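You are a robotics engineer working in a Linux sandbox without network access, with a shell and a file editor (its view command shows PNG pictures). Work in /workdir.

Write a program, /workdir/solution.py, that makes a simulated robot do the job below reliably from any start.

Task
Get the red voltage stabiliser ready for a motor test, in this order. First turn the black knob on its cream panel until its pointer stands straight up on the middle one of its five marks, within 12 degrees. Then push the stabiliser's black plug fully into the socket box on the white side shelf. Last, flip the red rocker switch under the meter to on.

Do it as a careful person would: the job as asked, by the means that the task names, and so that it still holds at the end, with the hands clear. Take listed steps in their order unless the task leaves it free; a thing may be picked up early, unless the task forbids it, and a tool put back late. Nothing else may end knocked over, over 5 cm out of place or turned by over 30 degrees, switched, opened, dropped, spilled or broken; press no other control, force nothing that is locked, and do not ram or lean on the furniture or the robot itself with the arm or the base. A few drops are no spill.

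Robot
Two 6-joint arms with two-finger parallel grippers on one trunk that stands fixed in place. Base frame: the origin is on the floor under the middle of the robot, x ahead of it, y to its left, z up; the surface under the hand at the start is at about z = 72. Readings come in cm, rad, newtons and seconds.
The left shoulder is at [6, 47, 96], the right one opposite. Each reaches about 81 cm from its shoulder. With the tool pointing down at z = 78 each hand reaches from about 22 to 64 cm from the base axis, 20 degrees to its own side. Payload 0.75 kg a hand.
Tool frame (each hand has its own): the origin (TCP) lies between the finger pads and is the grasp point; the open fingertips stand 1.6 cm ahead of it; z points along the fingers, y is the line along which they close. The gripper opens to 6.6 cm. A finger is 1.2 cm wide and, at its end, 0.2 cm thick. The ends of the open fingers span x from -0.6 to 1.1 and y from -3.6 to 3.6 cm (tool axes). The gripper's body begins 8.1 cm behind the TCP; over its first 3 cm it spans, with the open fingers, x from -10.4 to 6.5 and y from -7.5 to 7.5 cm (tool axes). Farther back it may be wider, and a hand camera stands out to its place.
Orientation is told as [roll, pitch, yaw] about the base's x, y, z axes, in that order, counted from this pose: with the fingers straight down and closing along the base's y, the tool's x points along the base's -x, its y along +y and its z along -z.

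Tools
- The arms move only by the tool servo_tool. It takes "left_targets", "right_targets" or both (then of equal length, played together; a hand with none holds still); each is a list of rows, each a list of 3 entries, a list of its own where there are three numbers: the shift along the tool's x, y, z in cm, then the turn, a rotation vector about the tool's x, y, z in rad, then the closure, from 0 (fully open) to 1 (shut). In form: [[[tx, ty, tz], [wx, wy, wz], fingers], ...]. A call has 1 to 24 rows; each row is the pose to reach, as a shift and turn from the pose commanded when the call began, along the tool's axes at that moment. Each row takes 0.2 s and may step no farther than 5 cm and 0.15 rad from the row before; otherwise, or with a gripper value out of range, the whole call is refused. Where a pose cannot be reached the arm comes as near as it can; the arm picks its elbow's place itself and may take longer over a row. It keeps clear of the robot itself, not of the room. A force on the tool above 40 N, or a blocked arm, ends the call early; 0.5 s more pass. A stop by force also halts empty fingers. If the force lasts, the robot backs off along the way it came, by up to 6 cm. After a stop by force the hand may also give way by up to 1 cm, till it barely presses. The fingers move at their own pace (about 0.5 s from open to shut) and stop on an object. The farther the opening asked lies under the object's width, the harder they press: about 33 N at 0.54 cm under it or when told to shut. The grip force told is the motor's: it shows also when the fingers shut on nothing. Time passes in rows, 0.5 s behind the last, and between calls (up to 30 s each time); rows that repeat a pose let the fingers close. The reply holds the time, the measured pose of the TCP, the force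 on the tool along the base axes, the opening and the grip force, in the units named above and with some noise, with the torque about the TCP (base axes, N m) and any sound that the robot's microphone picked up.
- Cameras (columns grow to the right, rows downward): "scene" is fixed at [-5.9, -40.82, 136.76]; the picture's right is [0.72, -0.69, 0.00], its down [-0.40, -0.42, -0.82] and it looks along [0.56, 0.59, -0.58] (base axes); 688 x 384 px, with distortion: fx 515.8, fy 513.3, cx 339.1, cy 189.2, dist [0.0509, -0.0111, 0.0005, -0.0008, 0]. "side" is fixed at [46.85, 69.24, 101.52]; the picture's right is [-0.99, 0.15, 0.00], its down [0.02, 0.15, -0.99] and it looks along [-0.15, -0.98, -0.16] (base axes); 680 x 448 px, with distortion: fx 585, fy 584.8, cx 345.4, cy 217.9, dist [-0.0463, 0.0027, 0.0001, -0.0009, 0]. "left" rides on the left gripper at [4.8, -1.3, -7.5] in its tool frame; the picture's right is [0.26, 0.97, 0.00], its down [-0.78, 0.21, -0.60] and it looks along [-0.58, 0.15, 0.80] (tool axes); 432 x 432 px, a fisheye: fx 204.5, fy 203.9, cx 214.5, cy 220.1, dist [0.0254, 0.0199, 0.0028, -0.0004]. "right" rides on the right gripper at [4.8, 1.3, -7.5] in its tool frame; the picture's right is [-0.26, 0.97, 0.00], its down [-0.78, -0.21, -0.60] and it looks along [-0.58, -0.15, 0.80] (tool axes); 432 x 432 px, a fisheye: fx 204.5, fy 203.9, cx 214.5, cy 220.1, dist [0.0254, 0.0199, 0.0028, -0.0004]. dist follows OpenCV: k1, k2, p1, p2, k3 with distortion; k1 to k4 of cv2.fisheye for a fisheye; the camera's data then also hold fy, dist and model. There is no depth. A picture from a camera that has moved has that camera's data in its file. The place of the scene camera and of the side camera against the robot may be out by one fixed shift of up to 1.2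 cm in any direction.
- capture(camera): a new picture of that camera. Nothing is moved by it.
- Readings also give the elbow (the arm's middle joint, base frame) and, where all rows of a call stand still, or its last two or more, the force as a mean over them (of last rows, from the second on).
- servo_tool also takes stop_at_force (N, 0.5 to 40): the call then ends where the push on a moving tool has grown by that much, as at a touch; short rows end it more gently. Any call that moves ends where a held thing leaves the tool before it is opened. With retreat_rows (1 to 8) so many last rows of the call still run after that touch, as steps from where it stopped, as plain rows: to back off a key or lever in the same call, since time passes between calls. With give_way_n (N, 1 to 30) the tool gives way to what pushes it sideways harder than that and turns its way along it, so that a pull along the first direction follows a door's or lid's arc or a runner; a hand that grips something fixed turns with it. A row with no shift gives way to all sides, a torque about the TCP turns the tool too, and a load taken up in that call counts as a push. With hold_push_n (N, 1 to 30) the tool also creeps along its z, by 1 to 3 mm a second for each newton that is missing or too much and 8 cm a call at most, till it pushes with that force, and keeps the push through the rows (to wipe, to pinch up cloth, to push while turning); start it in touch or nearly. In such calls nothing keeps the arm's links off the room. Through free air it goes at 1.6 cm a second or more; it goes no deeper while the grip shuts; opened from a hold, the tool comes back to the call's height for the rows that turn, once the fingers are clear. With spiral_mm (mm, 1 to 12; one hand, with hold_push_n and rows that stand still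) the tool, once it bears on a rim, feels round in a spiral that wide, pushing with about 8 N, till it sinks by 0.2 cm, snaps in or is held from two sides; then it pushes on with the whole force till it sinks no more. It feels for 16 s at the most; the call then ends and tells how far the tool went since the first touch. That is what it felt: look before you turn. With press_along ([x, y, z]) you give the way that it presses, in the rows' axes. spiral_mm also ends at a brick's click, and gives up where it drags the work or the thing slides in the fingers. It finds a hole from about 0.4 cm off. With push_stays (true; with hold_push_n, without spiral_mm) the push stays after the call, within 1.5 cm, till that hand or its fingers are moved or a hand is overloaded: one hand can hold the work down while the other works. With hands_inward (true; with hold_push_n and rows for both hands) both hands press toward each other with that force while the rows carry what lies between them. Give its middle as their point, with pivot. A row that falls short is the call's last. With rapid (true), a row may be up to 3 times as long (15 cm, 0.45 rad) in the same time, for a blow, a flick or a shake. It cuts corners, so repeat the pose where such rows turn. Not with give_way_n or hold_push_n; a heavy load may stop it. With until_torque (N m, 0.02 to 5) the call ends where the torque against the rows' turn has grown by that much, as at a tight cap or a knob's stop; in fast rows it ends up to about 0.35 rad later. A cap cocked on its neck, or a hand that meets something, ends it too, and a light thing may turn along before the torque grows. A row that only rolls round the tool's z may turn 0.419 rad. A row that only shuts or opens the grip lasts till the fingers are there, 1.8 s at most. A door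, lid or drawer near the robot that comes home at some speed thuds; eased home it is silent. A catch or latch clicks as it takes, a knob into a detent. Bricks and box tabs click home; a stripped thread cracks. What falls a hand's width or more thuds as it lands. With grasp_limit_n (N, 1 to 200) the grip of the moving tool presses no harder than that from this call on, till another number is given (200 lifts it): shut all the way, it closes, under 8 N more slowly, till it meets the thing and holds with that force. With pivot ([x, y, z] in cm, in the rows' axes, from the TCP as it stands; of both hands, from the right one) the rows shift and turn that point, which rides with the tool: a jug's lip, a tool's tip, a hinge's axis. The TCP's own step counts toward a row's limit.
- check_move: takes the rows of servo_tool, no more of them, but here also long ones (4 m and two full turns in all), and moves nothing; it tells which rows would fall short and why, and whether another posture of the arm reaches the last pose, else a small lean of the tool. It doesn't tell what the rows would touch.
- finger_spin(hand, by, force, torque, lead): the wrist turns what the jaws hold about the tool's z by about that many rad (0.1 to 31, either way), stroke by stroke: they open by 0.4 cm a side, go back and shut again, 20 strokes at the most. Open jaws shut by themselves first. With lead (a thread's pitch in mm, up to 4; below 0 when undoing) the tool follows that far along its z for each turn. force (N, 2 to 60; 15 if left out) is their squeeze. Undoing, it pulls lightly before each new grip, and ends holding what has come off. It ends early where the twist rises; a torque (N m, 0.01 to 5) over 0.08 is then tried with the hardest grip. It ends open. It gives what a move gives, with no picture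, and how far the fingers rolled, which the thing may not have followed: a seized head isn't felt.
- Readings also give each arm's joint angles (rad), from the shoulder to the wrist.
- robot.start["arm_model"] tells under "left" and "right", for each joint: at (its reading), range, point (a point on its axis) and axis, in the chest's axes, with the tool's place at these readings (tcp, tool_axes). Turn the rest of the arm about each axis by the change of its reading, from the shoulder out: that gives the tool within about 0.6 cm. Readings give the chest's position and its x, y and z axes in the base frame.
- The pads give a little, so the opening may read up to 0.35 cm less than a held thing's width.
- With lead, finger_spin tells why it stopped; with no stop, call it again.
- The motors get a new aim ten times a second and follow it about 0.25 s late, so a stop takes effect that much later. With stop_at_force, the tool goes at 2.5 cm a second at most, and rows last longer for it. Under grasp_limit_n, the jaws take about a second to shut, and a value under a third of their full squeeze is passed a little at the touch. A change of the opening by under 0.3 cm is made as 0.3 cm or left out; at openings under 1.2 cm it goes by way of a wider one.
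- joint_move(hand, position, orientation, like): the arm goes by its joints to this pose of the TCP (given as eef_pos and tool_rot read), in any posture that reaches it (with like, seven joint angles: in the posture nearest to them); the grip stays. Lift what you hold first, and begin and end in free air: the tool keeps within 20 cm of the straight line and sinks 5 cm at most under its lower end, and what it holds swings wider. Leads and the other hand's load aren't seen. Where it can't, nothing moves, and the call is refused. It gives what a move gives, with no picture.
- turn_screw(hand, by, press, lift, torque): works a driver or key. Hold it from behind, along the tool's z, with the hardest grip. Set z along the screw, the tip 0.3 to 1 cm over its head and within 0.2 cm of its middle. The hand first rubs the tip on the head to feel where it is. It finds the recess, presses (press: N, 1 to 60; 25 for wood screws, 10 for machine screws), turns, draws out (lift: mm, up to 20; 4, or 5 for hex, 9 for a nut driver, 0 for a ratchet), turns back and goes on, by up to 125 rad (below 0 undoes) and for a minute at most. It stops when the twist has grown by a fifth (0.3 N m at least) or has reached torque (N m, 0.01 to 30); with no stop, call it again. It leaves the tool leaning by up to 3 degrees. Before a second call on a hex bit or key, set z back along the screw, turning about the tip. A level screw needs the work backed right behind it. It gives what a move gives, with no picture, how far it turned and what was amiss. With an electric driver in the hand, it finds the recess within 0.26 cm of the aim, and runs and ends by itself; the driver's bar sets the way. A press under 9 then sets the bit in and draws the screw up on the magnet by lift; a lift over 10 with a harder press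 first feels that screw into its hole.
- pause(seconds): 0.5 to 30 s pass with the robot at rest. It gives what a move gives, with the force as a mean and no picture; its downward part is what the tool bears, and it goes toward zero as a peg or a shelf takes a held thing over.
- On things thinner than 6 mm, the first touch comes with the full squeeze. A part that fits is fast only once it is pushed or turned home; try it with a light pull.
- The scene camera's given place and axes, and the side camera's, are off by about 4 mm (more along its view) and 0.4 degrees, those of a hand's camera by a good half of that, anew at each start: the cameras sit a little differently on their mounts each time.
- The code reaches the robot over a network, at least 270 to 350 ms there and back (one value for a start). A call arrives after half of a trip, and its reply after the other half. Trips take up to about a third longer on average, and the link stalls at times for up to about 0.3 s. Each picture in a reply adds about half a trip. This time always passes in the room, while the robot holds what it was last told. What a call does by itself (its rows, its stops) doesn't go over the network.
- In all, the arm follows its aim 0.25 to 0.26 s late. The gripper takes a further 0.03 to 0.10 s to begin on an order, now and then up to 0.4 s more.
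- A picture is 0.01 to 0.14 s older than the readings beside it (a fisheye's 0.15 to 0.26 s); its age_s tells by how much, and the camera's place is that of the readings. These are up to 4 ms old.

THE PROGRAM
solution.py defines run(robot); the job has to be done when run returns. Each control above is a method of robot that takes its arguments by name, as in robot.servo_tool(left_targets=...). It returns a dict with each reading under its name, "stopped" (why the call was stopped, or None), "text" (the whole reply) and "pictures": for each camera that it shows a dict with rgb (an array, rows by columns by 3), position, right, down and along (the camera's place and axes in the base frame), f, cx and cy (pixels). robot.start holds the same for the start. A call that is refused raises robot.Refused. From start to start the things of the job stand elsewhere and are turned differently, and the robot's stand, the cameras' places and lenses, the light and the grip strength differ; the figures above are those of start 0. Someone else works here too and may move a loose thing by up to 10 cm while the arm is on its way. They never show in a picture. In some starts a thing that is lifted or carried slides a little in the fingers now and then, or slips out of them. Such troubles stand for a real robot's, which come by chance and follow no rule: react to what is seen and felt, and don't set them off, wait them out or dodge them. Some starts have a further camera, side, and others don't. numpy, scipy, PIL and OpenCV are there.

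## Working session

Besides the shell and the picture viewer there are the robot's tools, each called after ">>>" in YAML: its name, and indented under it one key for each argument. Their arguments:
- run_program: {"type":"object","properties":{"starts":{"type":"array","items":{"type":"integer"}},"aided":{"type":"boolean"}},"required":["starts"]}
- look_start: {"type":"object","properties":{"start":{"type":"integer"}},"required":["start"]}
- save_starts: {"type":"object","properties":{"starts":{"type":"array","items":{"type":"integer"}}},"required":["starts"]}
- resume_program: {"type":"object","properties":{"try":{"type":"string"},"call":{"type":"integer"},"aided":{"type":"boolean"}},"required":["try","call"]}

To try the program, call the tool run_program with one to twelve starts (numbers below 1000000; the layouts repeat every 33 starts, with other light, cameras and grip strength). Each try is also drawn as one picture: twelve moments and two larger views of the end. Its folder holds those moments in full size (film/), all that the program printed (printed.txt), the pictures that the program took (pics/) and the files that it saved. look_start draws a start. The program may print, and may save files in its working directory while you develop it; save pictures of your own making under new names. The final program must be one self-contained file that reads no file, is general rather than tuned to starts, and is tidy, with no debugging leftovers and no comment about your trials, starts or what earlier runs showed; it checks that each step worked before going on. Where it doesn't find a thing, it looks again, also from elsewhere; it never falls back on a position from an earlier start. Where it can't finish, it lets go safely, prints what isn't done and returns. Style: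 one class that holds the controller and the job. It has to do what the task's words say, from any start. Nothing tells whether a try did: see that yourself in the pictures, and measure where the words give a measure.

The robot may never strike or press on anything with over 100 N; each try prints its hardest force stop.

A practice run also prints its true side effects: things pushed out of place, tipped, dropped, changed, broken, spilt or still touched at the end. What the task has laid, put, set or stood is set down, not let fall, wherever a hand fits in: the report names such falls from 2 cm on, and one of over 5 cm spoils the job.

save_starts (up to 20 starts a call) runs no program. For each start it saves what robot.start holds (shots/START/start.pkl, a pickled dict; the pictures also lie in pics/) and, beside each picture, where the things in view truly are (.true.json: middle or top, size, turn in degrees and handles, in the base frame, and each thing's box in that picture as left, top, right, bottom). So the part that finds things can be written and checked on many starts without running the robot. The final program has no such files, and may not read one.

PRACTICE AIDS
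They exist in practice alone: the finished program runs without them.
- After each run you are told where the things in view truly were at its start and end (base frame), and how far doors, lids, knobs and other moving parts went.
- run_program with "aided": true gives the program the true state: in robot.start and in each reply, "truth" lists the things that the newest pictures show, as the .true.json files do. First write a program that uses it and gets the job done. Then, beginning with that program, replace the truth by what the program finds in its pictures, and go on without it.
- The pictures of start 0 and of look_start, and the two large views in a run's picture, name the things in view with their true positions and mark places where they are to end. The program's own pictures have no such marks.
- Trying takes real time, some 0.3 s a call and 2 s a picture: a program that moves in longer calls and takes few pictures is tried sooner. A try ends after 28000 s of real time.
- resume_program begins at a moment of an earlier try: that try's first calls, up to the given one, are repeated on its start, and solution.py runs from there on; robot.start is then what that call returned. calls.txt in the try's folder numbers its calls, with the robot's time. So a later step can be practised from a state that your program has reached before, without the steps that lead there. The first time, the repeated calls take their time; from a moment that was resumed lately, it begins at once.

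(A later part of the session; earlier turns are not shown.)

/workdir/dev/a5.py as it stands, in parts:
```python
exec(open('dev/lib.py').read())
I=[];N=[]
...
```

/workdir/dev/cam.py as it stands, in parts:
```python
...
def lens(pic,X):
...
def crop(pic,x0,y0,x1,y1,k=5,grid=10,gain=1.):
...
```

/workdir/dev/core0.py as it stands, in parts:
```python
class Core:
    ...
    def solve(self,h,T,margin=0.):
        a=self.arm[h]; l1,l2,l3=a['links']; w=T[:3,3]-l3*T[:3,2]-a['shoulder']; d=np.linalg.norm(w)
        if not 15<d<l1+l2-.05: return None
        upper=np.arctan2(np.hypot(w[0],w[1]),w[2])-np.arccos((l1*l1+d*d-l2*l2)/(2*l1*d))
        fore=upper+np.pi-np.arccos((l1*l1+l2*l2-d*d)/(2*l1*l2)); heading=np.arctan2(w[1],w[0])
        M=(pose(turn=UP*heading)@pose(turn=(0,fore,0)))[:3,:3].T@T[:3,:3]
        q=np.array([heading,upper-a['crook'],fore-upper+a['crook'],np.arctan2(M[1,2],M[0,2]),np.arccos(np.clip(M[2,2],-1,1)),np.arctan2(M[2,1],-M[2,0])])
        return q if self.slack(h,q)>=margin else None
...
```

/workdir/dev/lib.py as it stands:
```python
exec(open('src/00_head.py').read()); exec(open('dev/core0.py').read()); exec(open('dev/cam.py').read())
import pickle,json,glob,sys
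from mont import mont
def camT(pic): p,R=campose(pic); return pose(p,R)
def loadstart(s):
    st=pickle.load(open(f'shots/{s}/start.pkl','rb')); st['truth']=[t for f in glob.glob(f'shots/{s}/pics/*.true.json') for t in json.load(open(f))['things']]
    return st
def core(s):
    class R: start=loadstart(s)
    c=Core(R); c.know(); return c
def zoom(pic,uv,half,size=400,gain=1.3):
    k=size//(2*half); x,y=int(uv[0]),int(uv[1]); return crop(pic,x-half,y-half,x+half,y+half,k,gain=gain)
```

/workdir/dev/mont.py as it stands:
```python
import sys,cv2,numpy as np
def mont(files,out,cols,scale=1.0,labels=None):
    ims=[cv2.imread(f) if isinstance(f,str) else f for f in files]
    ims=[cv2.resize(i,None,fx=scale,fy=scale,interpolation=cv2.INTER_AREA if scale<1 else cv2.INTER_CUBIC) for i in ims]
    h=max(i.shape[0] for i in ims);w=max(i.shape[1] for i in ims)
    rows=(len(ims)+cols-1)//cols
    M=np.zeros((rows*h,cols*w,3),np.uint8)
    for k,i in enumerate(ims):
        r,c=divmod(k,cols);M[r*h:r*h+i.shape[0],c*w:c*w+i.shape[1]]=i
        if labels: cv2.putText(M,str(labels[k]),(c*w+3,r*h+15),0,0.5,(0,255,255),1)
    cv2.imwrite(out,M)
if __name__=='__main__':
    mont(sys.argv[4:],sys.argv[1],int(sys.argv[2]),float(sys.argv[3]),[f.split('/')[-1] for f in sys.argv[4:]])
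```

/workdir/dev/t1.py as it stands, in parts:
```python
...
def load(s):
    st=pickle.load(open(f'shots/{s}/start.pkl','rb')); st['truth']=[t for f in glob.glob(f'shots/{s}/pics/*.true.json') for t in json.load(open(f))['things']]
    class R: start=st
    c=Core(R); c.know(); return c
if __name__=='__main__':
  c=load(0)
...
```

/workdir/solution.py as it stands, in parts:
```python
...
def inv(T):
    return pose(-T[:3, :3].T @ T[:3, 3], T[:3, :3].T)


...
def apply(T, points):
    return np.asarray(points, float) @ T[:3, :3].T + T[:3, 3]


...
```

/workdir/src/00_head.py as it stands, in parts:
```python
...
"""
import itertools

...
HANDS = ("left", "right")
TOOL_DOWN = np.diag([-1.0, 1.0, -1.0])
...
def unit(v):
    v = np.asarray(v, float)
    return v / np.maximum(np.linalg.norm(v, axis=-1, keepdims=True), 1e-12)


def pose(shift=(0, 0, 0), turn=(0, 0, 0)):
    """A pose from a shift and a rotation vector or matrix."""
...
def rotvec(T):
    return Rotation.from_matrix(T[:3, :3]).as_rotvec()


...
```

View /workdir/dev/m.png

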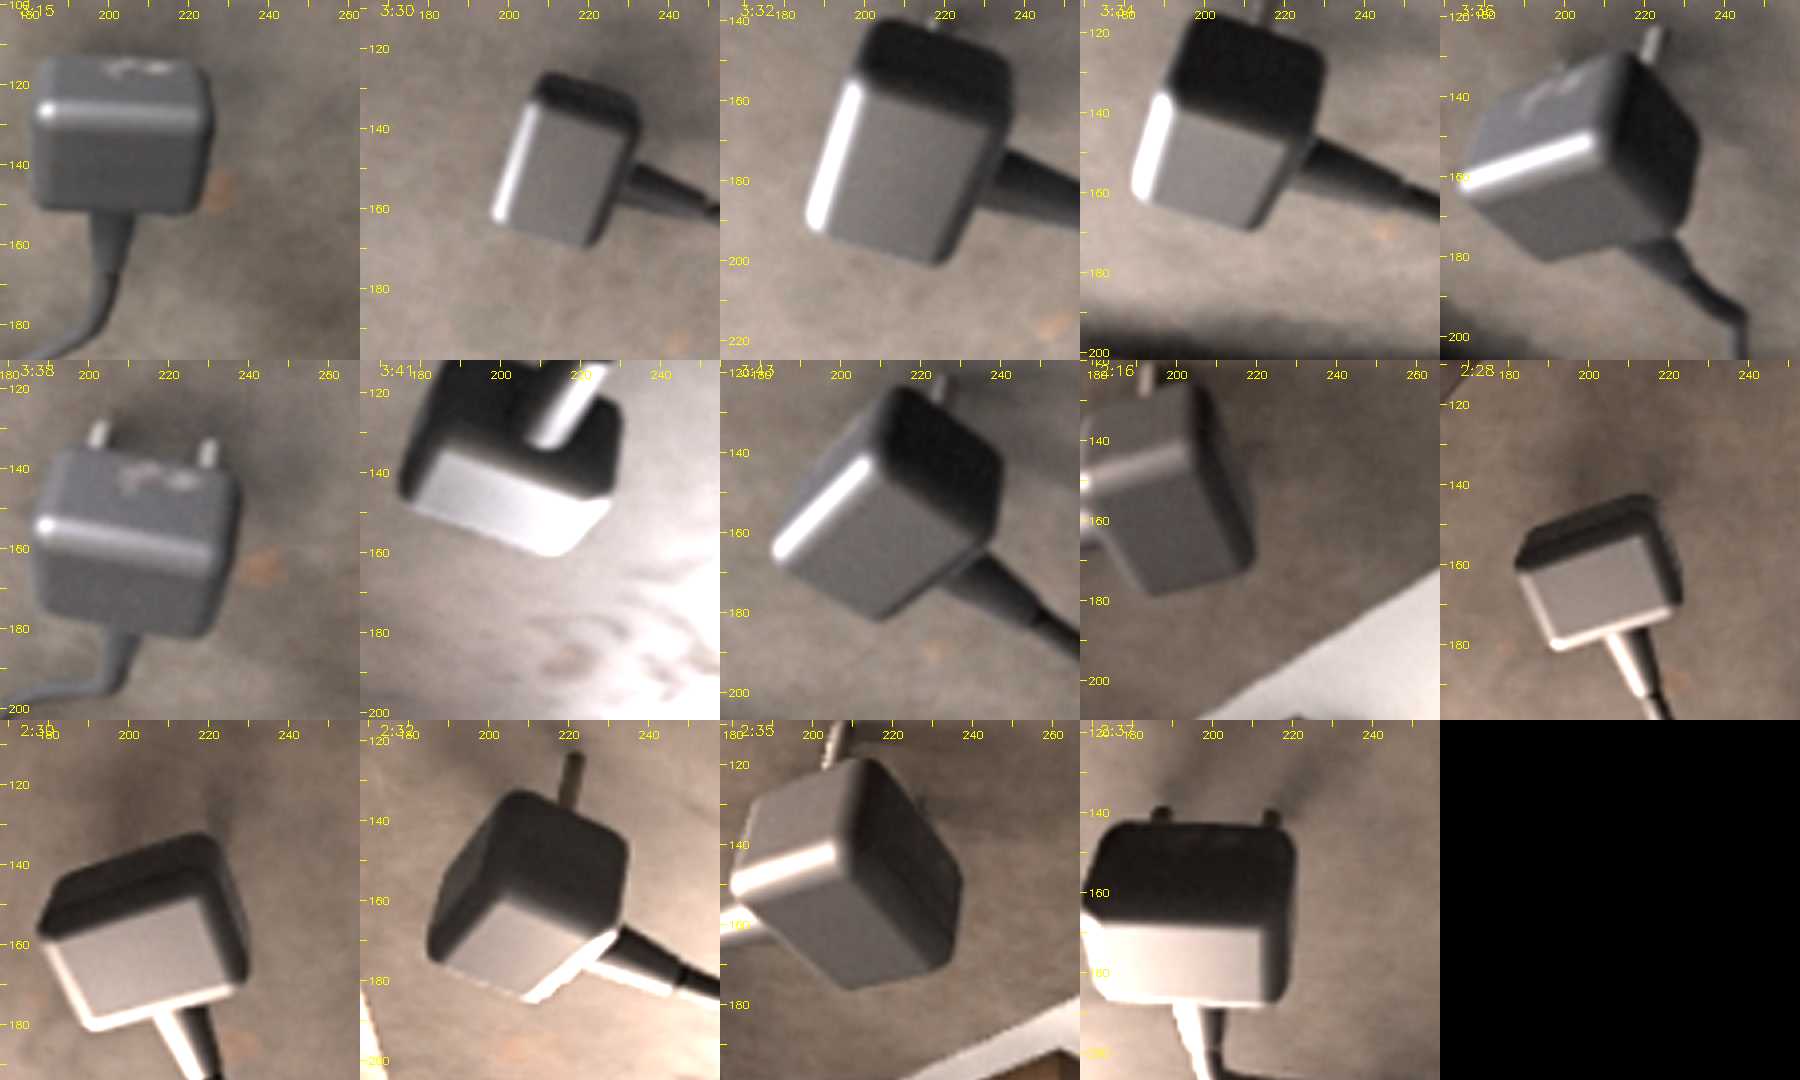

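```bash
cd /workdir
cat > dev/a6.py <<'E'
exec(open('dev/lib.py').read())
def rect(pic,F,x0,x1,y0,y1,k,gain=1.3,z=0):
    X,Y=np.meshgrid(np.arange(x0,x1,1/k),np.arange(y1,y0,-1/k)); P=np.stack([X,Y,X*0+z],-1)
    uv=lens(pic,apply(F,P)).astype(np.float32); im=cv2.remap(pic['rgb'][...,::-1],uv[...,0],uv[...,1],cv2.INTER_CUBIC); im=np.clip(im*gain,0,255).astype(np.uint8)
    for x in range(int(np.ceil(x0)),int(x1)+1):
        u=int((x-x0)*k); cv2.line(im,(u,0),(u,8),(0,255,255)); cv2.putText(im,str(x),(u-5,20),0,.35,(0,255,255))
    for y in range(int(np.ceil(y0)),int(y1)+1):
        v=int((y1-y)*k); cv2.line(im,(0,v),(8,v),(0,255,255)); cv2.putText(im,str(y),(10,v+4),0,.35,(0,255,255))
    return im
if __name__=='__main__':
    c=core(3); L=pickle.load(open(f'runs/005_start3/log.pkl','rb'))
    I=[rect(L[i]['pic'],inv(camT(L[i]['pic']))@c.panel,-13,13,-2,19,30) for i in (3,18)]
    I+=[rect(L[i]['pic'],inv(camT(L[i]['pic']))@c.socket,-9,11,-7,7,39,1) for i in (26,28)]
    mont(I,'dev/m.png',2)
E
python3 dev/a6.py
```

```text
(no output)
```

View /workdir/dev/m.png

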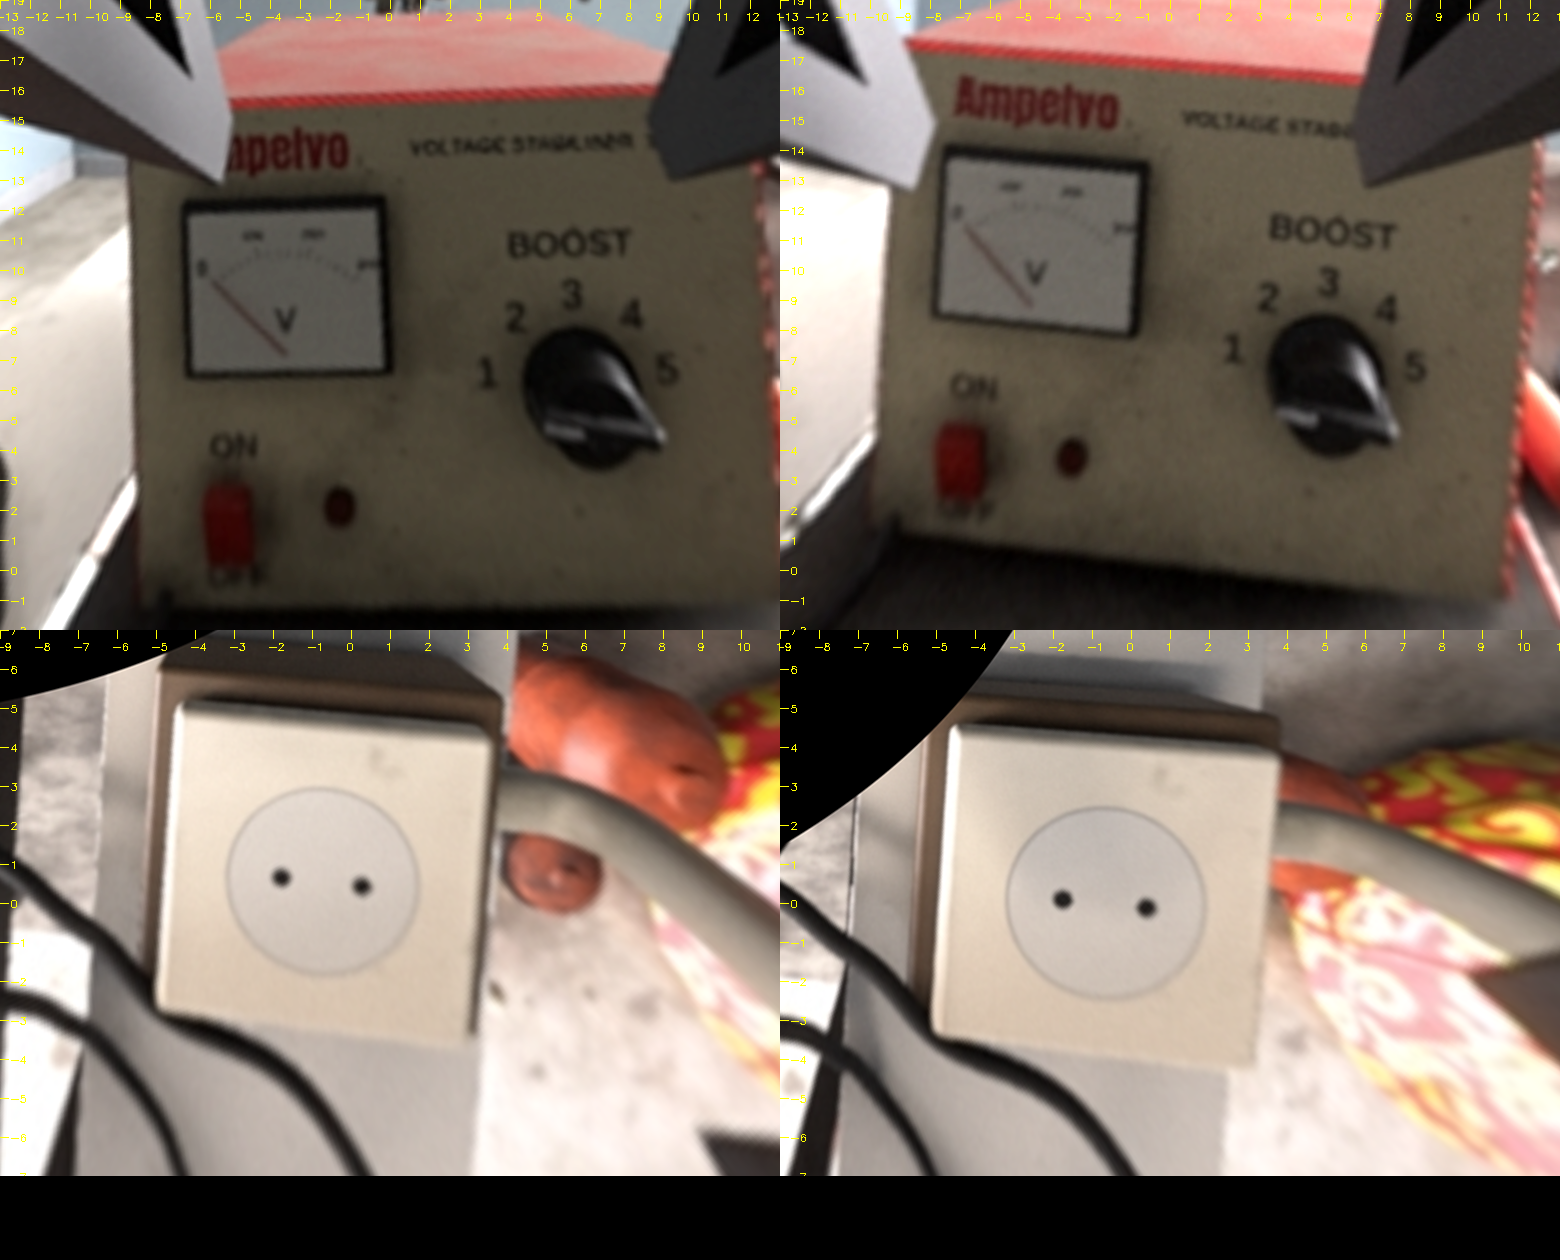

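```bash
cd /workdir; sed -i 's/^import itertools$/import itertools\nfrom types import SimpleNamespace/' src/00_head.py; cat > src/10_vision.py <<'E'

# ---------------------------------------------------------------------------- pictures

def project(view, points):
    """Pixels of points that are given in the camera's axes."""
    pic = view.pic
    d = pic.get("dist", np.zeros(5))
    x, y, z = np.moveaxis(points, -1, 0)
    if pic.get("model") == "fisheye":
        r = np.maximum(np.hypot(x, y), 1e-9)
        t = np.arctan2(r, z)
        s = t * t
        k = t * (1 + s * (d[0] + s * (d[1] + s * (d[2] + s * d[3])))) / r
        u, v = x * k, y * k
    else:
        x, y = x / np.maximum(z, 1e-3), y / np.maximum(z, 1e-3)
        s = np.minimum(x * x + y * y, 1.5)
        k = 1 + s * (d[0] + s * (d[1] + s * d[4]))
        u = x * k + 2 * d[2] * x * y + d[3] * (s + 2 * x * x)
        v = y * k + d[2] * (s + 2 * y * y) + 2 * d[3] * x * y
    pixels = np.stack([pic["f"] * u + pic["cx"], pic.get("fy", pic["f"]) * v + pic["cy"]], -1)
    return np.clip(pixels, -3000, 3000)


def sight(view, pixels):
    """World directions of pixels."""
    pic = view.pic
    flat = (np.reshape(pixels, (-1, 2)) - (pic["cx"], pic["cy"])) / (pic["f"], pic.get("fy", pic["f"]))
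    r = np.maximum(np.linalg.norm(flat, axis=1, keepdims=True), 1e-9)
    t = np.linspace(0, 1.5 if pic.get("model") == "fisheye" else 0.85, 200)
    radius = project(view, np.column_stack([np.sin(t), 0 * t, np.cos(t)]))[:, 0] - pic["cx"]
    t = np.interp(r, radius / pic["f"], t)
    return np.hstack([flat / r * np.sin(t), np.cos(t)]) @ view.place[:3, :3].T


def on_level(view, pixels, height):
    """World points at this height that the pixels show (far away for rays that miss it)."""
    rays, eye = sight(view, pixels), view.place[:3, 3]
    return eye + rays * ((height - eye[2]) / np.minimum(rays[:, 2:], -1e-3))


def sample(image, pixels):
    flat = np.asarray(pixels, np.float32).reshape(-1, pixels.shape[-2], 2)
    values = cv2.remap(image, flat, None, cv2.INTER_LINEAR, borderMode=cv2.BORDER_CONSTANT)
    return values.reshape(pixels.shape[:-1] + image.shape[2:])


def make_view(pic, place):
    """A picture with its camera's pose, prepared for finding edges."""
    rgb = np.asarray(pic["rgb"], np.float32)
    view = SimpleNamespace(pic=pic, place=place, rgb=rgb, maps=None)
    view.light = cv2.GaussianBlur(np.sqrt(rgb @ np.float32([0.2, 0.6, 0.2]) + 4), (0, 0), 0.7)
    soft = cv2.GaussianBlur(rgb, (0, 0), 1.3)
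    view.tint = np.sqrt(soft[..., 0] + 4) - np.sqrt(soft[..., 2] + 4)
    view.free = np.zeros(rgb.shape[:2], np.float32)
    view.free[3:-3, 3:-3] = 1
    if pic.get("model") == "fisheye":
        rows, columns = np.indices(view.free.shape)
        view.free *= np.hypot(columns - pic["cx"], rows - pic["cy"]) < 1.1 * pic["f"]
    return view


def hide(view, corners):
    """Leave out what lies behind the convex body with these world corners."""
    pairs = np.array(list(itertools.combinations(corners, 2)))
    t = np.linspace(0, 1, 7)[:, None, None]
    pixels = project(view, apply(inv(view.place), pairs[:, 0] * t + pairs[:, 1] * (1 - t)))
    cv2.fillConvexPoly(view.free, cv2.convexHull(np.int32(pixels.reshape(-1, 2))), 0)


# An outline is an array of rows (point, tangent, kind). Seen in the picture, a STEP is brighter
# on the left of its tangent, an EDGE is a step either way and a LINE is thin and dark.
STEP, EDGE, LINE = 0, 1, 2


def path(corners, kind, spacing=0.5, closed=False):
    corners = np.asarray(corners, float)
    rows = []
    for a, b in zip(corners, np.roll(corners, -1, 0) if closed else corners[1:]):
        n = max(1, round(np.linalg.norm(b - a) / spacing))
        rows += [np.r_[a + (b - a) * (i + 0.5) / n, unit(b - a), kind] for i in range(n)]
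    return np.array(rows)


def ring(x, y, z, radius, kind, count, bright_inside=False):
    t = np.arange(count) * 2 * np.pi / count
    c, s, one, way = np.cos(t), np.sin(t), np.ones(count), 1 if bright_inside else -1
    return np.column_stack([x + radius * c, y + radius * s, z * one,
                            -way * s, way * c, 0 * one, kind * one])


def frame(x, y, z, width, height, kind, spacing=0.5, bright_inside=False):
    turns = [(-1, -1), (1, -1), (1, 1), (-1, 1)][::1 if bright_inside else -1]
    return path([(x + a * width / 2, y + b * height / 2, z) for a, b in turns], kind, spacing, True)


def drawn(view, shape, T):
    """The outline of `shape` at the world pose T, with its pixels and their normals."""
    seen = inv(view.place) @ T
    outline = shape(inv(seen)[:3, 3])
    points = apply(seen, outline[:, :3])
    pixels = project(view, points)
    along = unit(project(view, points + 0.01 * outline[:, 3:6] @ seen[:3, :3].T) - pixels)
    return outline, pixels, np.column_stack([along[:, 1], -along[:, 0]])


def edge_maps(view, pad):
    """How well each pixel answers to each kind of edge in each of 16 directions."""
    if view.maps is None:
        slopes = [[cv2.Sobel(image, cv2.CV_32F, dx, 1 - dx, scale=1 / 8) for dx in (1, 0)]
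                  for image in (cv2.GaussianBlur(view.light, (0, 0), 0.7), 2 * view.tint)]
        total = sum(gx * gx + gy * gy for gx, gy in slopes) + 0.012
        maps = np.zeros((2, 16) + view.free.shape, np.float32)
        for k in range(16):
            c, s = np.cos(k * np.pi / 8), np.sin(k * np.pi / 8)
            light, tint = [np.float32(gx * c + gy * s) for gx, gy in slopes]
            either = ((light * light + tint * tint) / total) ** 2
            for kind, answer in ((STEP, either * (light > 0)), (EDGE, either)):
                answer = cv2.blur(cv2.dilate(answer, np.ones((3, 3))), (3, 3))
                maps[kind, k] = np.where(view.free > 0, answer, 0.15)
        view.maps = np.pad(maps, ((0, 0), (0, 0), (pad, pad), (pad, pad)), constant_values=0.15)
    return view.maps


def search(view, shape, guesses, radius, keep=4, stride=2):
    """Slide each guess over the picture by up to `radius` pixels.

    Gives the best few as (score, guess, the pixel to which the guess's origin has slid).
    """
    pad = 128
    maps = edge_maps(view, pad)
    windows = np.lib.stride_tricks.sliding_window_view(maps, (2 * radius + 1,) * 2, (2, 3))
    found = []
    for T in guesses:
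        outline, pixels, normals = drawn(view, shape, T)
        corner = np.clip(np.int32(np.round(pixels)) + pad - radius, 0,
                         np.array(windows.shape[3:1:-1]) - 1)
        way = np.int32(np.round(np.arctan2(normals[:, 1], normals[:, 0]) * 8 / np.pi)) % 16
        kind = np.minimum(np.int32(outline[:, 6]), EDGE)
        score = windows[kind, way, corner[:, 1], corner[:, 0], ::stride, ::stride].mean(0)
        row, column = np.unravel_index(score.argmax(), score.shape)
        origin = project(view, apply(inv(view.place), T[:3, 3]))
        found.append((score.max(), T, origin + np.array([column, row]) * stride - radius))
    return sorted(found, key=lambda item: -item[0])[:keep]


def swung(view, T, pixel):
    """The pose T, turned about the camera until its origin shows at this pixel."""
    eye = view.place[:3, 3]
    old, new = unit(T[:3, 3] - eye), sight(view, pixel)[0]
    axis = np.cross(old, new)
    return pose(eye, unit(axis) * np.arctan2(np.linalg.norm(axis), old @ new)) @ pose(-eye) @ T


def nearest_edges(view, kinds, pixels, normals, reach):
    """For each outline point, the way along its normal to a fitting edge, and its strength."""
    steps = np.arange(-2 * reach - 4, 2 * reach + 5) / 2
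    grid = pixels[:, None] + steps[:, None] * normals[:, None]
    side = 0.7 * normals[:, None, ::-1] * (1, -1)
    light, tint = [sum(sample(image, grid + k * side) for k in (-1, 0, 1)) / 3
                   for image in (view.light, view.tint)]
    rise, change = [image[:, 4:-2] - image[:, 2:-4] for image in (light, tint)]
    dip = 0.8 * (np.minimum(light[:, 6:], light[:, :-6]) - light[:, 3:-3])
    answer = np.choose(np.int32(kinds)[:, None], [rise, np.hypot(rise, 2 * change), dip])
    answer = np.maximum(answer, 0) * (sample(view.free, grid[:, 3:-3]) > 0.99)
    before, middle, after = answer[:, :-2], answer[:, 1:-1], answer[:, 2:]
    strength = middle ** 2 / (middle ** 2 + 0.012) * ((middle >= before) & (middle > after))
    steps = steps[4:-4]
    best = (strength * middle ** 0.25 * np.exp(-0.7 * (steps / reach) ** 2)).argmax(1)
    a, b, c, strength = [v[np.arange(len(best)), best] for v in (before, middle, after, strength)]
    return steps[best] + np.clip(0.25 * (c - a) / np.maximum(2 * b - a - c, 1e-6), -0.3, 0.3), strength


def refine(view, shape, T, spread, prior=None, reaches=(5, 4, 3, 2, 2, 1.5)):
    """Fit the pose T to the picture's edges.

    `spread` tells how far it may stray from `prior`, in shifts and turns along the prior's axes.
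    Gives the pose, the share of the visible outline that lies on edges and the share in view.
    """
    prior = T if prior is None else prior
    stiffness = np.diag(1 / np.square(spread))
    back = inv(view.place)
    for reach in reaches:
        outline, pixels, normals = drawn(view, shape, T)
        way, strength = nearest_edges(view, outline[:, 6], pixels, normals, reach)
        goal = pixels + way[:, None] * normals
        slopes = np.column_stack([
            ((project(view, apply(back @ T @ pose(d[:3], d[3:]), outline[:, :3])) - pixels)
             * normals).sum(1) for d in 1e-4 * np.eye(6)]) / 1e-4
        for _ in range(3):
            miss = ((goal - project(view, apply(back @ T, outline[:, :3]))) * normals).sum(1)
            weight = 2 * strength / (1 + (miss / (0.35 * reach)) ** 2) ** 2
            off = inv(prior) @ T
            step = np.linalg.solve((slopes.T * weight) @ slopes + stiffness,
                                   (slopes.T * weight) @ miss - stiffness @ np.r_[off[:3, 3], rotvec(off)])
            T = T @ pose(step[:3], step[3:])
    free = sample(view.free, pixels) > 0.99
    return T, (strength * np.exp(-(miss / 1.0) ** 2))[free].sum() / max(free.sum(), 1), free.mean()

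E
cat >> dev/lib.py <<'E'
exec(open('src/10_vision.py').read())
def overlay(view,shape,T,half=None,size=432,gain=1.4,others=()):
    o,px,n=drawn(view,shape,T)
    c=(px.min(0)+px.max(0))/2; half=half or max(20,(px.max(0)-px.min(0)).max()*.6); k=size/(2*half)
    M=np.array([[k,0,size/2-k*c[0]],[0,k,size/2-k*c[1]]])
    rgb=view.rgb[...,::-1]*gain; rgb=rgb.copy(); rgb[...,0]+=40*(1-view.free)
    im=np.clip(cv2.warpAffine(rgb,M,(size,size),flags=cv2.INTER_CUBIC),0,255).astype(np.uint8)
    for sh,TT,col in list(others)+[(shape,T,None)]:
        o,px,n=drawn(view,sh,TT)
        for p,kind in zip(px,o[:,6]):
            q=M@np.r_[p,1]; cv2.circle(im,(int(q[0]*16),int(q[1]*16)),18,col or [(0,255,0),(0,255,255),(255,0,255)][int(kind)],-1,cv2.LINE_AA,4)
    return im
def toolT(now,h): return pose(now[h+'_eef_pos'],Rotation.from_euler('xyz',now[h+'_tool_rot']).as_matrix()@TOOL_DOWN)
E
cat > dev/a7.py <<'E'
exec(open('dev/lib.py').read())
# finger outline in the picture against a 3D guess
L=pickle.load(open(f'runs/005_start3/log.pkl','rb')); L2=pickle.load(open(f'runs/005_start2/log.pkl','rb'))
I=[]
for h in HANDS:
    A=[l for l in L+L2 if l['tag']=='look' and l['cam']==h]; l=A[1]
    M=inv(toolT(l['now'],h))@camT(l['pic']); print(h,M.round(3)[:3])
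    v=make_view(l['pic'],M)
    for s in (-1,1):
        y=3.3
        hide(v,[(x,s*(y+dy),z) for x,dy,z in ((-.8,-.15,1.75),(.8,-.15,1.75),(-.8,.4,1.75),(.8,.4,1.75),(-3,-.15,-5.6),(3,-.15,-5.6),(-3,2.6,-5.6),(3,2.6,-5.6),(-2.2,-.15,-8.1),(2.2,-.15,-8.1),(-2.2,2.6,-8.1),(2.2,2.6,-8.1))])
    hide(v,[(x,y,z) for x in(-3,3) for y in(-7.5,7.5) for z in(-8,-9)])
    im=np.clip(l['pic']['rgb'][...,::-1]*1.5,0,255).astype(np.uint8).copy(); cs,_=cv2.findContours(np.uint8(v.free),cv2.RETR_LIST,cv2.CHAIN_APPROX_NONE); cv2.drawContours(im,cs,-1,(0,255,0)); I.append(im)
mont(I,'dev/m.png',2,1.3)
E
python3 dev/a7.py
```

```text
left [[ 2.530e-01 -7.770e-01 -5.770e-01  4.768e+00]
 [ 9.670e-01  2.050e-01  1.490e-01 -1.280e+00]
 [ 2.000e-03 -5.960e-01  8.030e-01 -7.430e+00]]
right [[-0.258 -0.776 -0.576  4.772]
 [ 0.966 -0.207 -0.154  1.172]
 [-0.    -0.596  0.803 -7.451]]
```

View /workdir/dev/m.png

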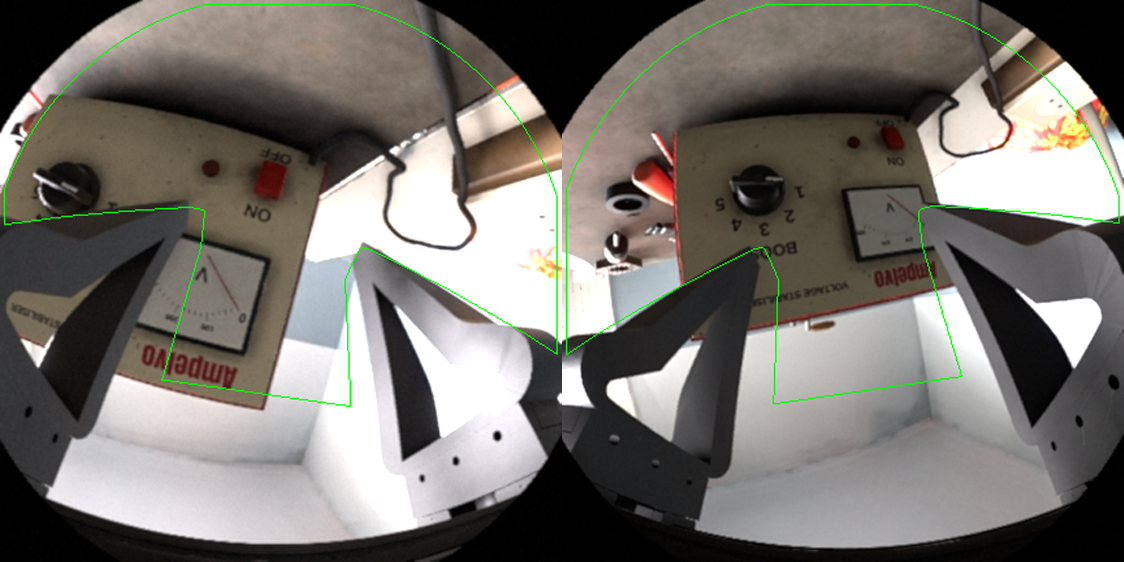

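```bash
cd /workdir; cat > dev/a8.py <<'E'
exec(open('dev/lib.py').read())
L=pickle.load(open(f'runs/005_start3/log.pkl','rb'))
p=L[20]['pic']
im=crop(p,0,140,432,420,3,gain=1.2)
cv2.imwrite('dev/m.png',im)
E
python3 dev/a8.py
```

```text
(no output)
```

View /workdir/dev/m.png

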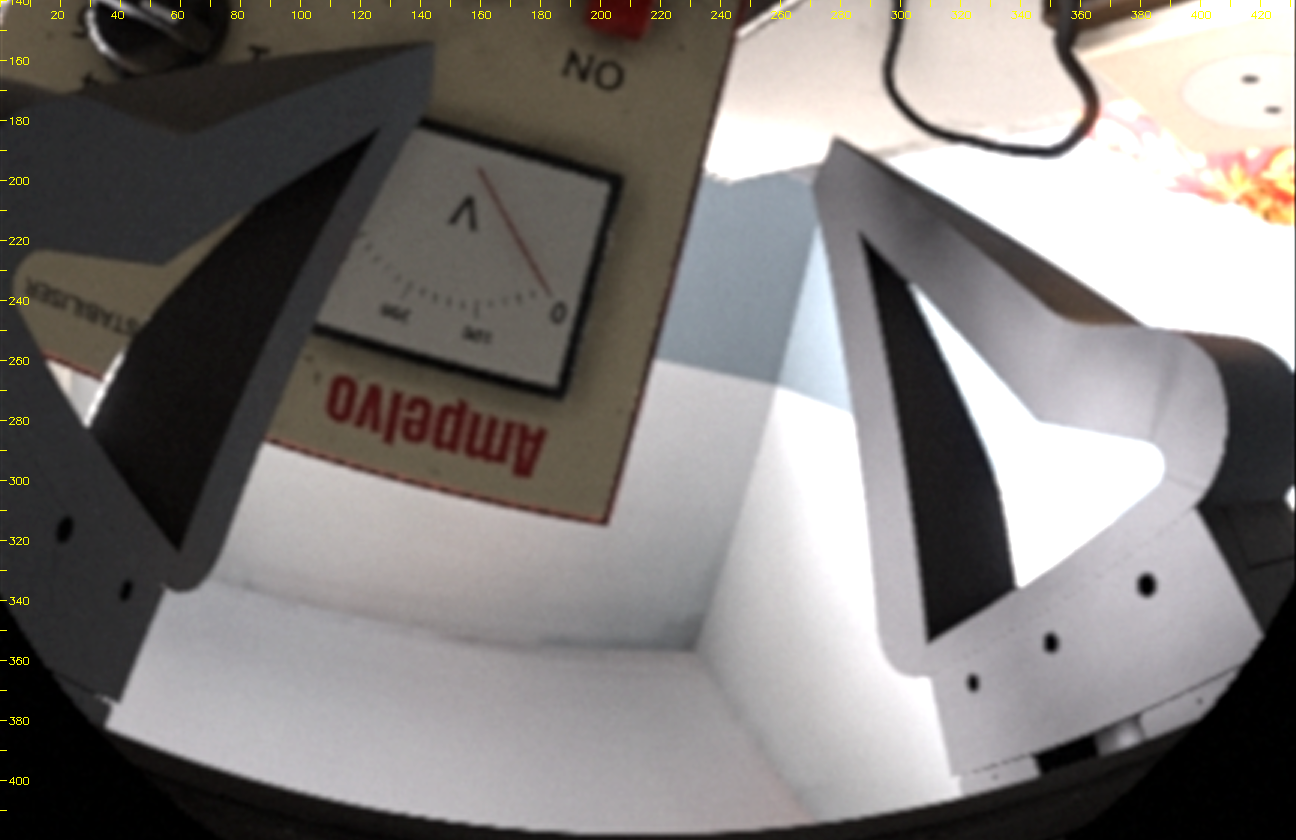

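```bash
cd /workdir; cat > dev/a9.py <<'E'
exec(open('dev/lib.py').read())
from scipy.optimize import least_squares
L=pickle.load(open(f'runs/005_start3/log.pkl','rb')); l=L[20]
M=inv(toolT(l['now'],'left'))@camT(l['pic']); v=make_view(l['pic'],M)
names='tip+ tip- apex winbase edge- conc winconc outconc hole0 hole- base-'.split()
A=np.array([(144.7,154),(144.3,169.3),(126.7,182.3),(59.7,323.3),(72.7,326.7),(62.3,184.3),(54.3,228),(23.3,171.7),(21.7,316),(42,336.7),(40,373.3)])
B=np.array([(278.3,186),(271,200.7),(287,216.7),(309,354.3),(294,353.3),(355.3,246.7),(346.3,280.3),(381.7,248.7),(350.3,354.3),(324.3,367.7),(318.3,399)])
def res(x):
    C=M@pose(x[:3],x[3:6]); P=x[6:].reshape(-1,3)
    return np.r_[(project(v,apply(inv(C),P*[1,-1,1]))-A).ravel(),(project(v,apply(inv(C),P))-B).ravel(),x[:3]/.25,x[3:6]/.005,(P[0,1]-3.3)/.02,(P[0,2]-1.6)/.05,(P[0,0]+P[1,0])/.05,P[8,0]/.05]
r=least_squares(res,np.r_[np.zeros(6),np.tile([0,3.3,-2],len(A))]); print(r.x[:6].round(3),np.abs(r.fun).max())
print((M@pose(r.x[:3],r.x[3:6]))[:3,3])
for n,p in zip(names,r.x[6:].reshape(-1,3)): print(n,p.round(2))
E
python3 dev/a9.py
```

```text
[ 0.209  0.456  0.468 -0.003  0.     0.001] 1.8717725376633276
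[ 4.19691842 -0.91568781 -7.3253601 ]
tip+ [0.62 3.31 1.6 ]
tip- [-0.61  3.56  2.37]
apex [-0.01  3.53 -0.16]
winbase [-1.74  3.93 -5.59]
edge- [-2.43  3.81 -5.34]
conc [ 1.78  3.8  -3.84]
winconc [ 0.89  3.89 -4.35]
outconc [ 1.91  5.04 -3.83]
hole0 [-0.01  3.95 -6.25]
hole- [-1.21  3.97 -6.25]
base- [-1.72  3.89 -7.12]
```

```bash
cd /workdir; cat >> dev/lib.py <<'E'
def calibrate(items,make,par,psig,spread,rounds=6,reach=(3,2,2,2,1.5,1.5),verbose=True):
    """items: list of dict(view,T,prior[,extra]); make(par,item)->shape with a fixed number of rows for a fixed eye"""
    par=np.array(par,float); par0=par.copy(); psig=np.broadcast_to(psig,par.shape)
    for it in range(rounds):
        H=np.diag(1/psig**2); g=-(par-par0)/psig**2; Q=[]; blocks=[]
        for I in items:
            v=I['view']; sh=make(par,I); I['T'],q,vis=refine(v,sh,I['T'],spread,I['prior'],reaches=(reach[min(it,len(reach)-1)],2,1.5)); I['q']=q; Q.append(q)
            o,px,n=drawn(v,sh,I['T']); way,st=nearest_edges(v,o[:,6],px,n,2); w=2*st/(1+(way/.7)**2)**2
            seen=inv(v.place)@I['T']; eye=inv(seen)[:3,3]
            A=np.column_stack([((project(v,apply(seen@pose(d[:3],d[3:]),o[:,:3]))-px)*n).sum(1) for d in 1e-4*np.eye(6)])/1e-4
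            cols=[]
            for d in 1e-5*np.eye(len(par)):
                o2=make(par+d,I)(eye); cols.append(((project(v,apply(seen,o2[:,:3]))-px)*n).sum(1)/1e-5 if len(o2)==len(o) else np.zeros(len(o)))
            B=np.column_stack(cols); S=np.diag(1/np.square(spread)); off=inv(I['prior'])@I['T']
            Haa=np.linalg.inv((A.T*w)@A+S); Hab=(A.T*w)@B; ga=(A.T*w)@way-S@np.r_[off[:3,3],rotvec(off)]
            H+=(B.T*w)@B-Hab.T@Haa@Hab; g+=(B.T*w)@way-Hab.T@Haa@ga; blocks.append((Haa,Hab,ga))
        d=np.linalg.solve(H,g); par=par+d
        for I,(Haa,Hab,ga) in zip(items,blocks):
            s=Haa@(ga-Hab@d); I['T']=I['T']@pose(s[:3],s[3:])
        if verbose: print(it,'quality',np.round([np.min(Q),np.mean(Q)],3),'step',np.abs(d).max().round(3))
    return par,np.sqrt(np.diag(np.linalg.inv(H)))
E
cat > dev/a10.py <<'E'
exec(open('dev/lib.py').read())
par=np.array([(.9,3.3,1.6),(-.1,3.3,1.6),(.3,3.4,-.4),(-1.3,3.8,-5.6),(-2.0,3.7,-5.4),(2.2,3.7,-3.9),(1.3,3.8,-4.4),(2.3,4.9,-3.9),(.4,3.9,-6.3),(-.8,3.9,-6.3),(.9,3.45,1.6),(1.5,3.85,-5.6)]).ravel()
def make(par,I):
    P=par.reshape(-1,3); rows=[]
    for s in(-1,1):
        Q=P*[1,s,1]
        for a,b,n in((0,1,3),(1,4,14),(2,3,10),(2,6,8),(0,5,8),(10,7,12),(3,11,6)):
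            t=(np.arange(n)+1)/(n+1); rows+=[np.r_[Q[a]+(Q[b]-Q[a])*k,unit(Q[b]-Q[a]),EDGE] for k in t]
        for c in(8,9):
            rows+=[np.r_[Q[c]+.08*np.array([np.cos(t),0,np.sin(t)]),-np.sin(t),0,np.cos(t),EDGE] for t in np.arange(4)*np.pi/2]
    rows=np.array(rows); return lambda eye:rows
items=[]
sh=make(par,None)
for s in range(0,33):
    st=loadstart(s)
    for h in HANDS:
        M=inv(toolT(st,h))@camT(st['pictures'][h]); v=make_view(st['pictures'][h],M)
        c=search(v,sh,[pose((x,y,z)) for x in(-.6,-.3,0,.3,.6) for y in(-.6,-.3,0,.3,.6) for z in (-.4,0,.4)],1,3,1); v.maps=None
        r=max([refine(v,sh,T,[.3]*3+[.005]*3,np.eye(4)) for _,T,_ in c],key=lambda r:r[1]); v.rgb=v.rgb if s<2 else None
        items.append(dict(view=v,T=r[0],prior=np.eye(4),s=s,h=h))
par,sd=calibrate(items,make,par,.5,[.25]*3+[.005]*3,8)
print(par.reshape(-1,3).round(2).tolist()); E=np.array([I['T'][:3,3] for I in items]); print(E.mean(0),E.std(0),np.abs(E).max(0)); print(np.round(sorted(I['q'] for I in items),2)[:12])
print(E[0::2].mean(0),E[1::2].mean(0))
mont([overlay(I['view'],make(par,I),I['T'],size=520) for I in items[:2]],'dev/m.png',2)
E
time python3 dev/a10.py
```

```text
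0 quality [0.559 0.637] step 0.279
1 quality [0.621 0.735] step 0.128
2 quality [0.653 0.772] step 0.071
3 quality [0.69  0.798] step 0.069
4 quality [0.704 0.824] step 0.035
5 quality [0.69  0.829] step 0.011
6 quality [0.694 0.829] step 0.009
7 quality [0.698 0.829] step 0.009
[[1.02, 3.16, 1.26], [0.1, 3.14, 1.21], [0.43, 3.32, -0.45], [-1.4, 3.8, -5.64], [-2.19, 3.76, -5.33], [2.0, 3.72, -3.93], [1.23, 3.69, -4.42], [2.06, 5.35, -3.77], [0.39, 3.86, -6.35], [-1.02, 3.99, -6.29], [0.95, 3.26, 1.53], [1.5, 3.86, -5.63]]
[-0.00197554 -0.06073529 -0.00307588] [0.20078875 0.17106116 0.2557708 ] [0.51587212 0.42021323 0.60914012]
[0.7  0.73 0.73 0.74 0.75 0.75 0.76 0.76 0.77 0.78 0.79 0.79]
[ 0.01542052 -0.12613333 -0.06222689] [-0.0193716   0.00466276  0.05607513]
real	0m53.590s
user	0m52.538s
sys	0m1.119s
```

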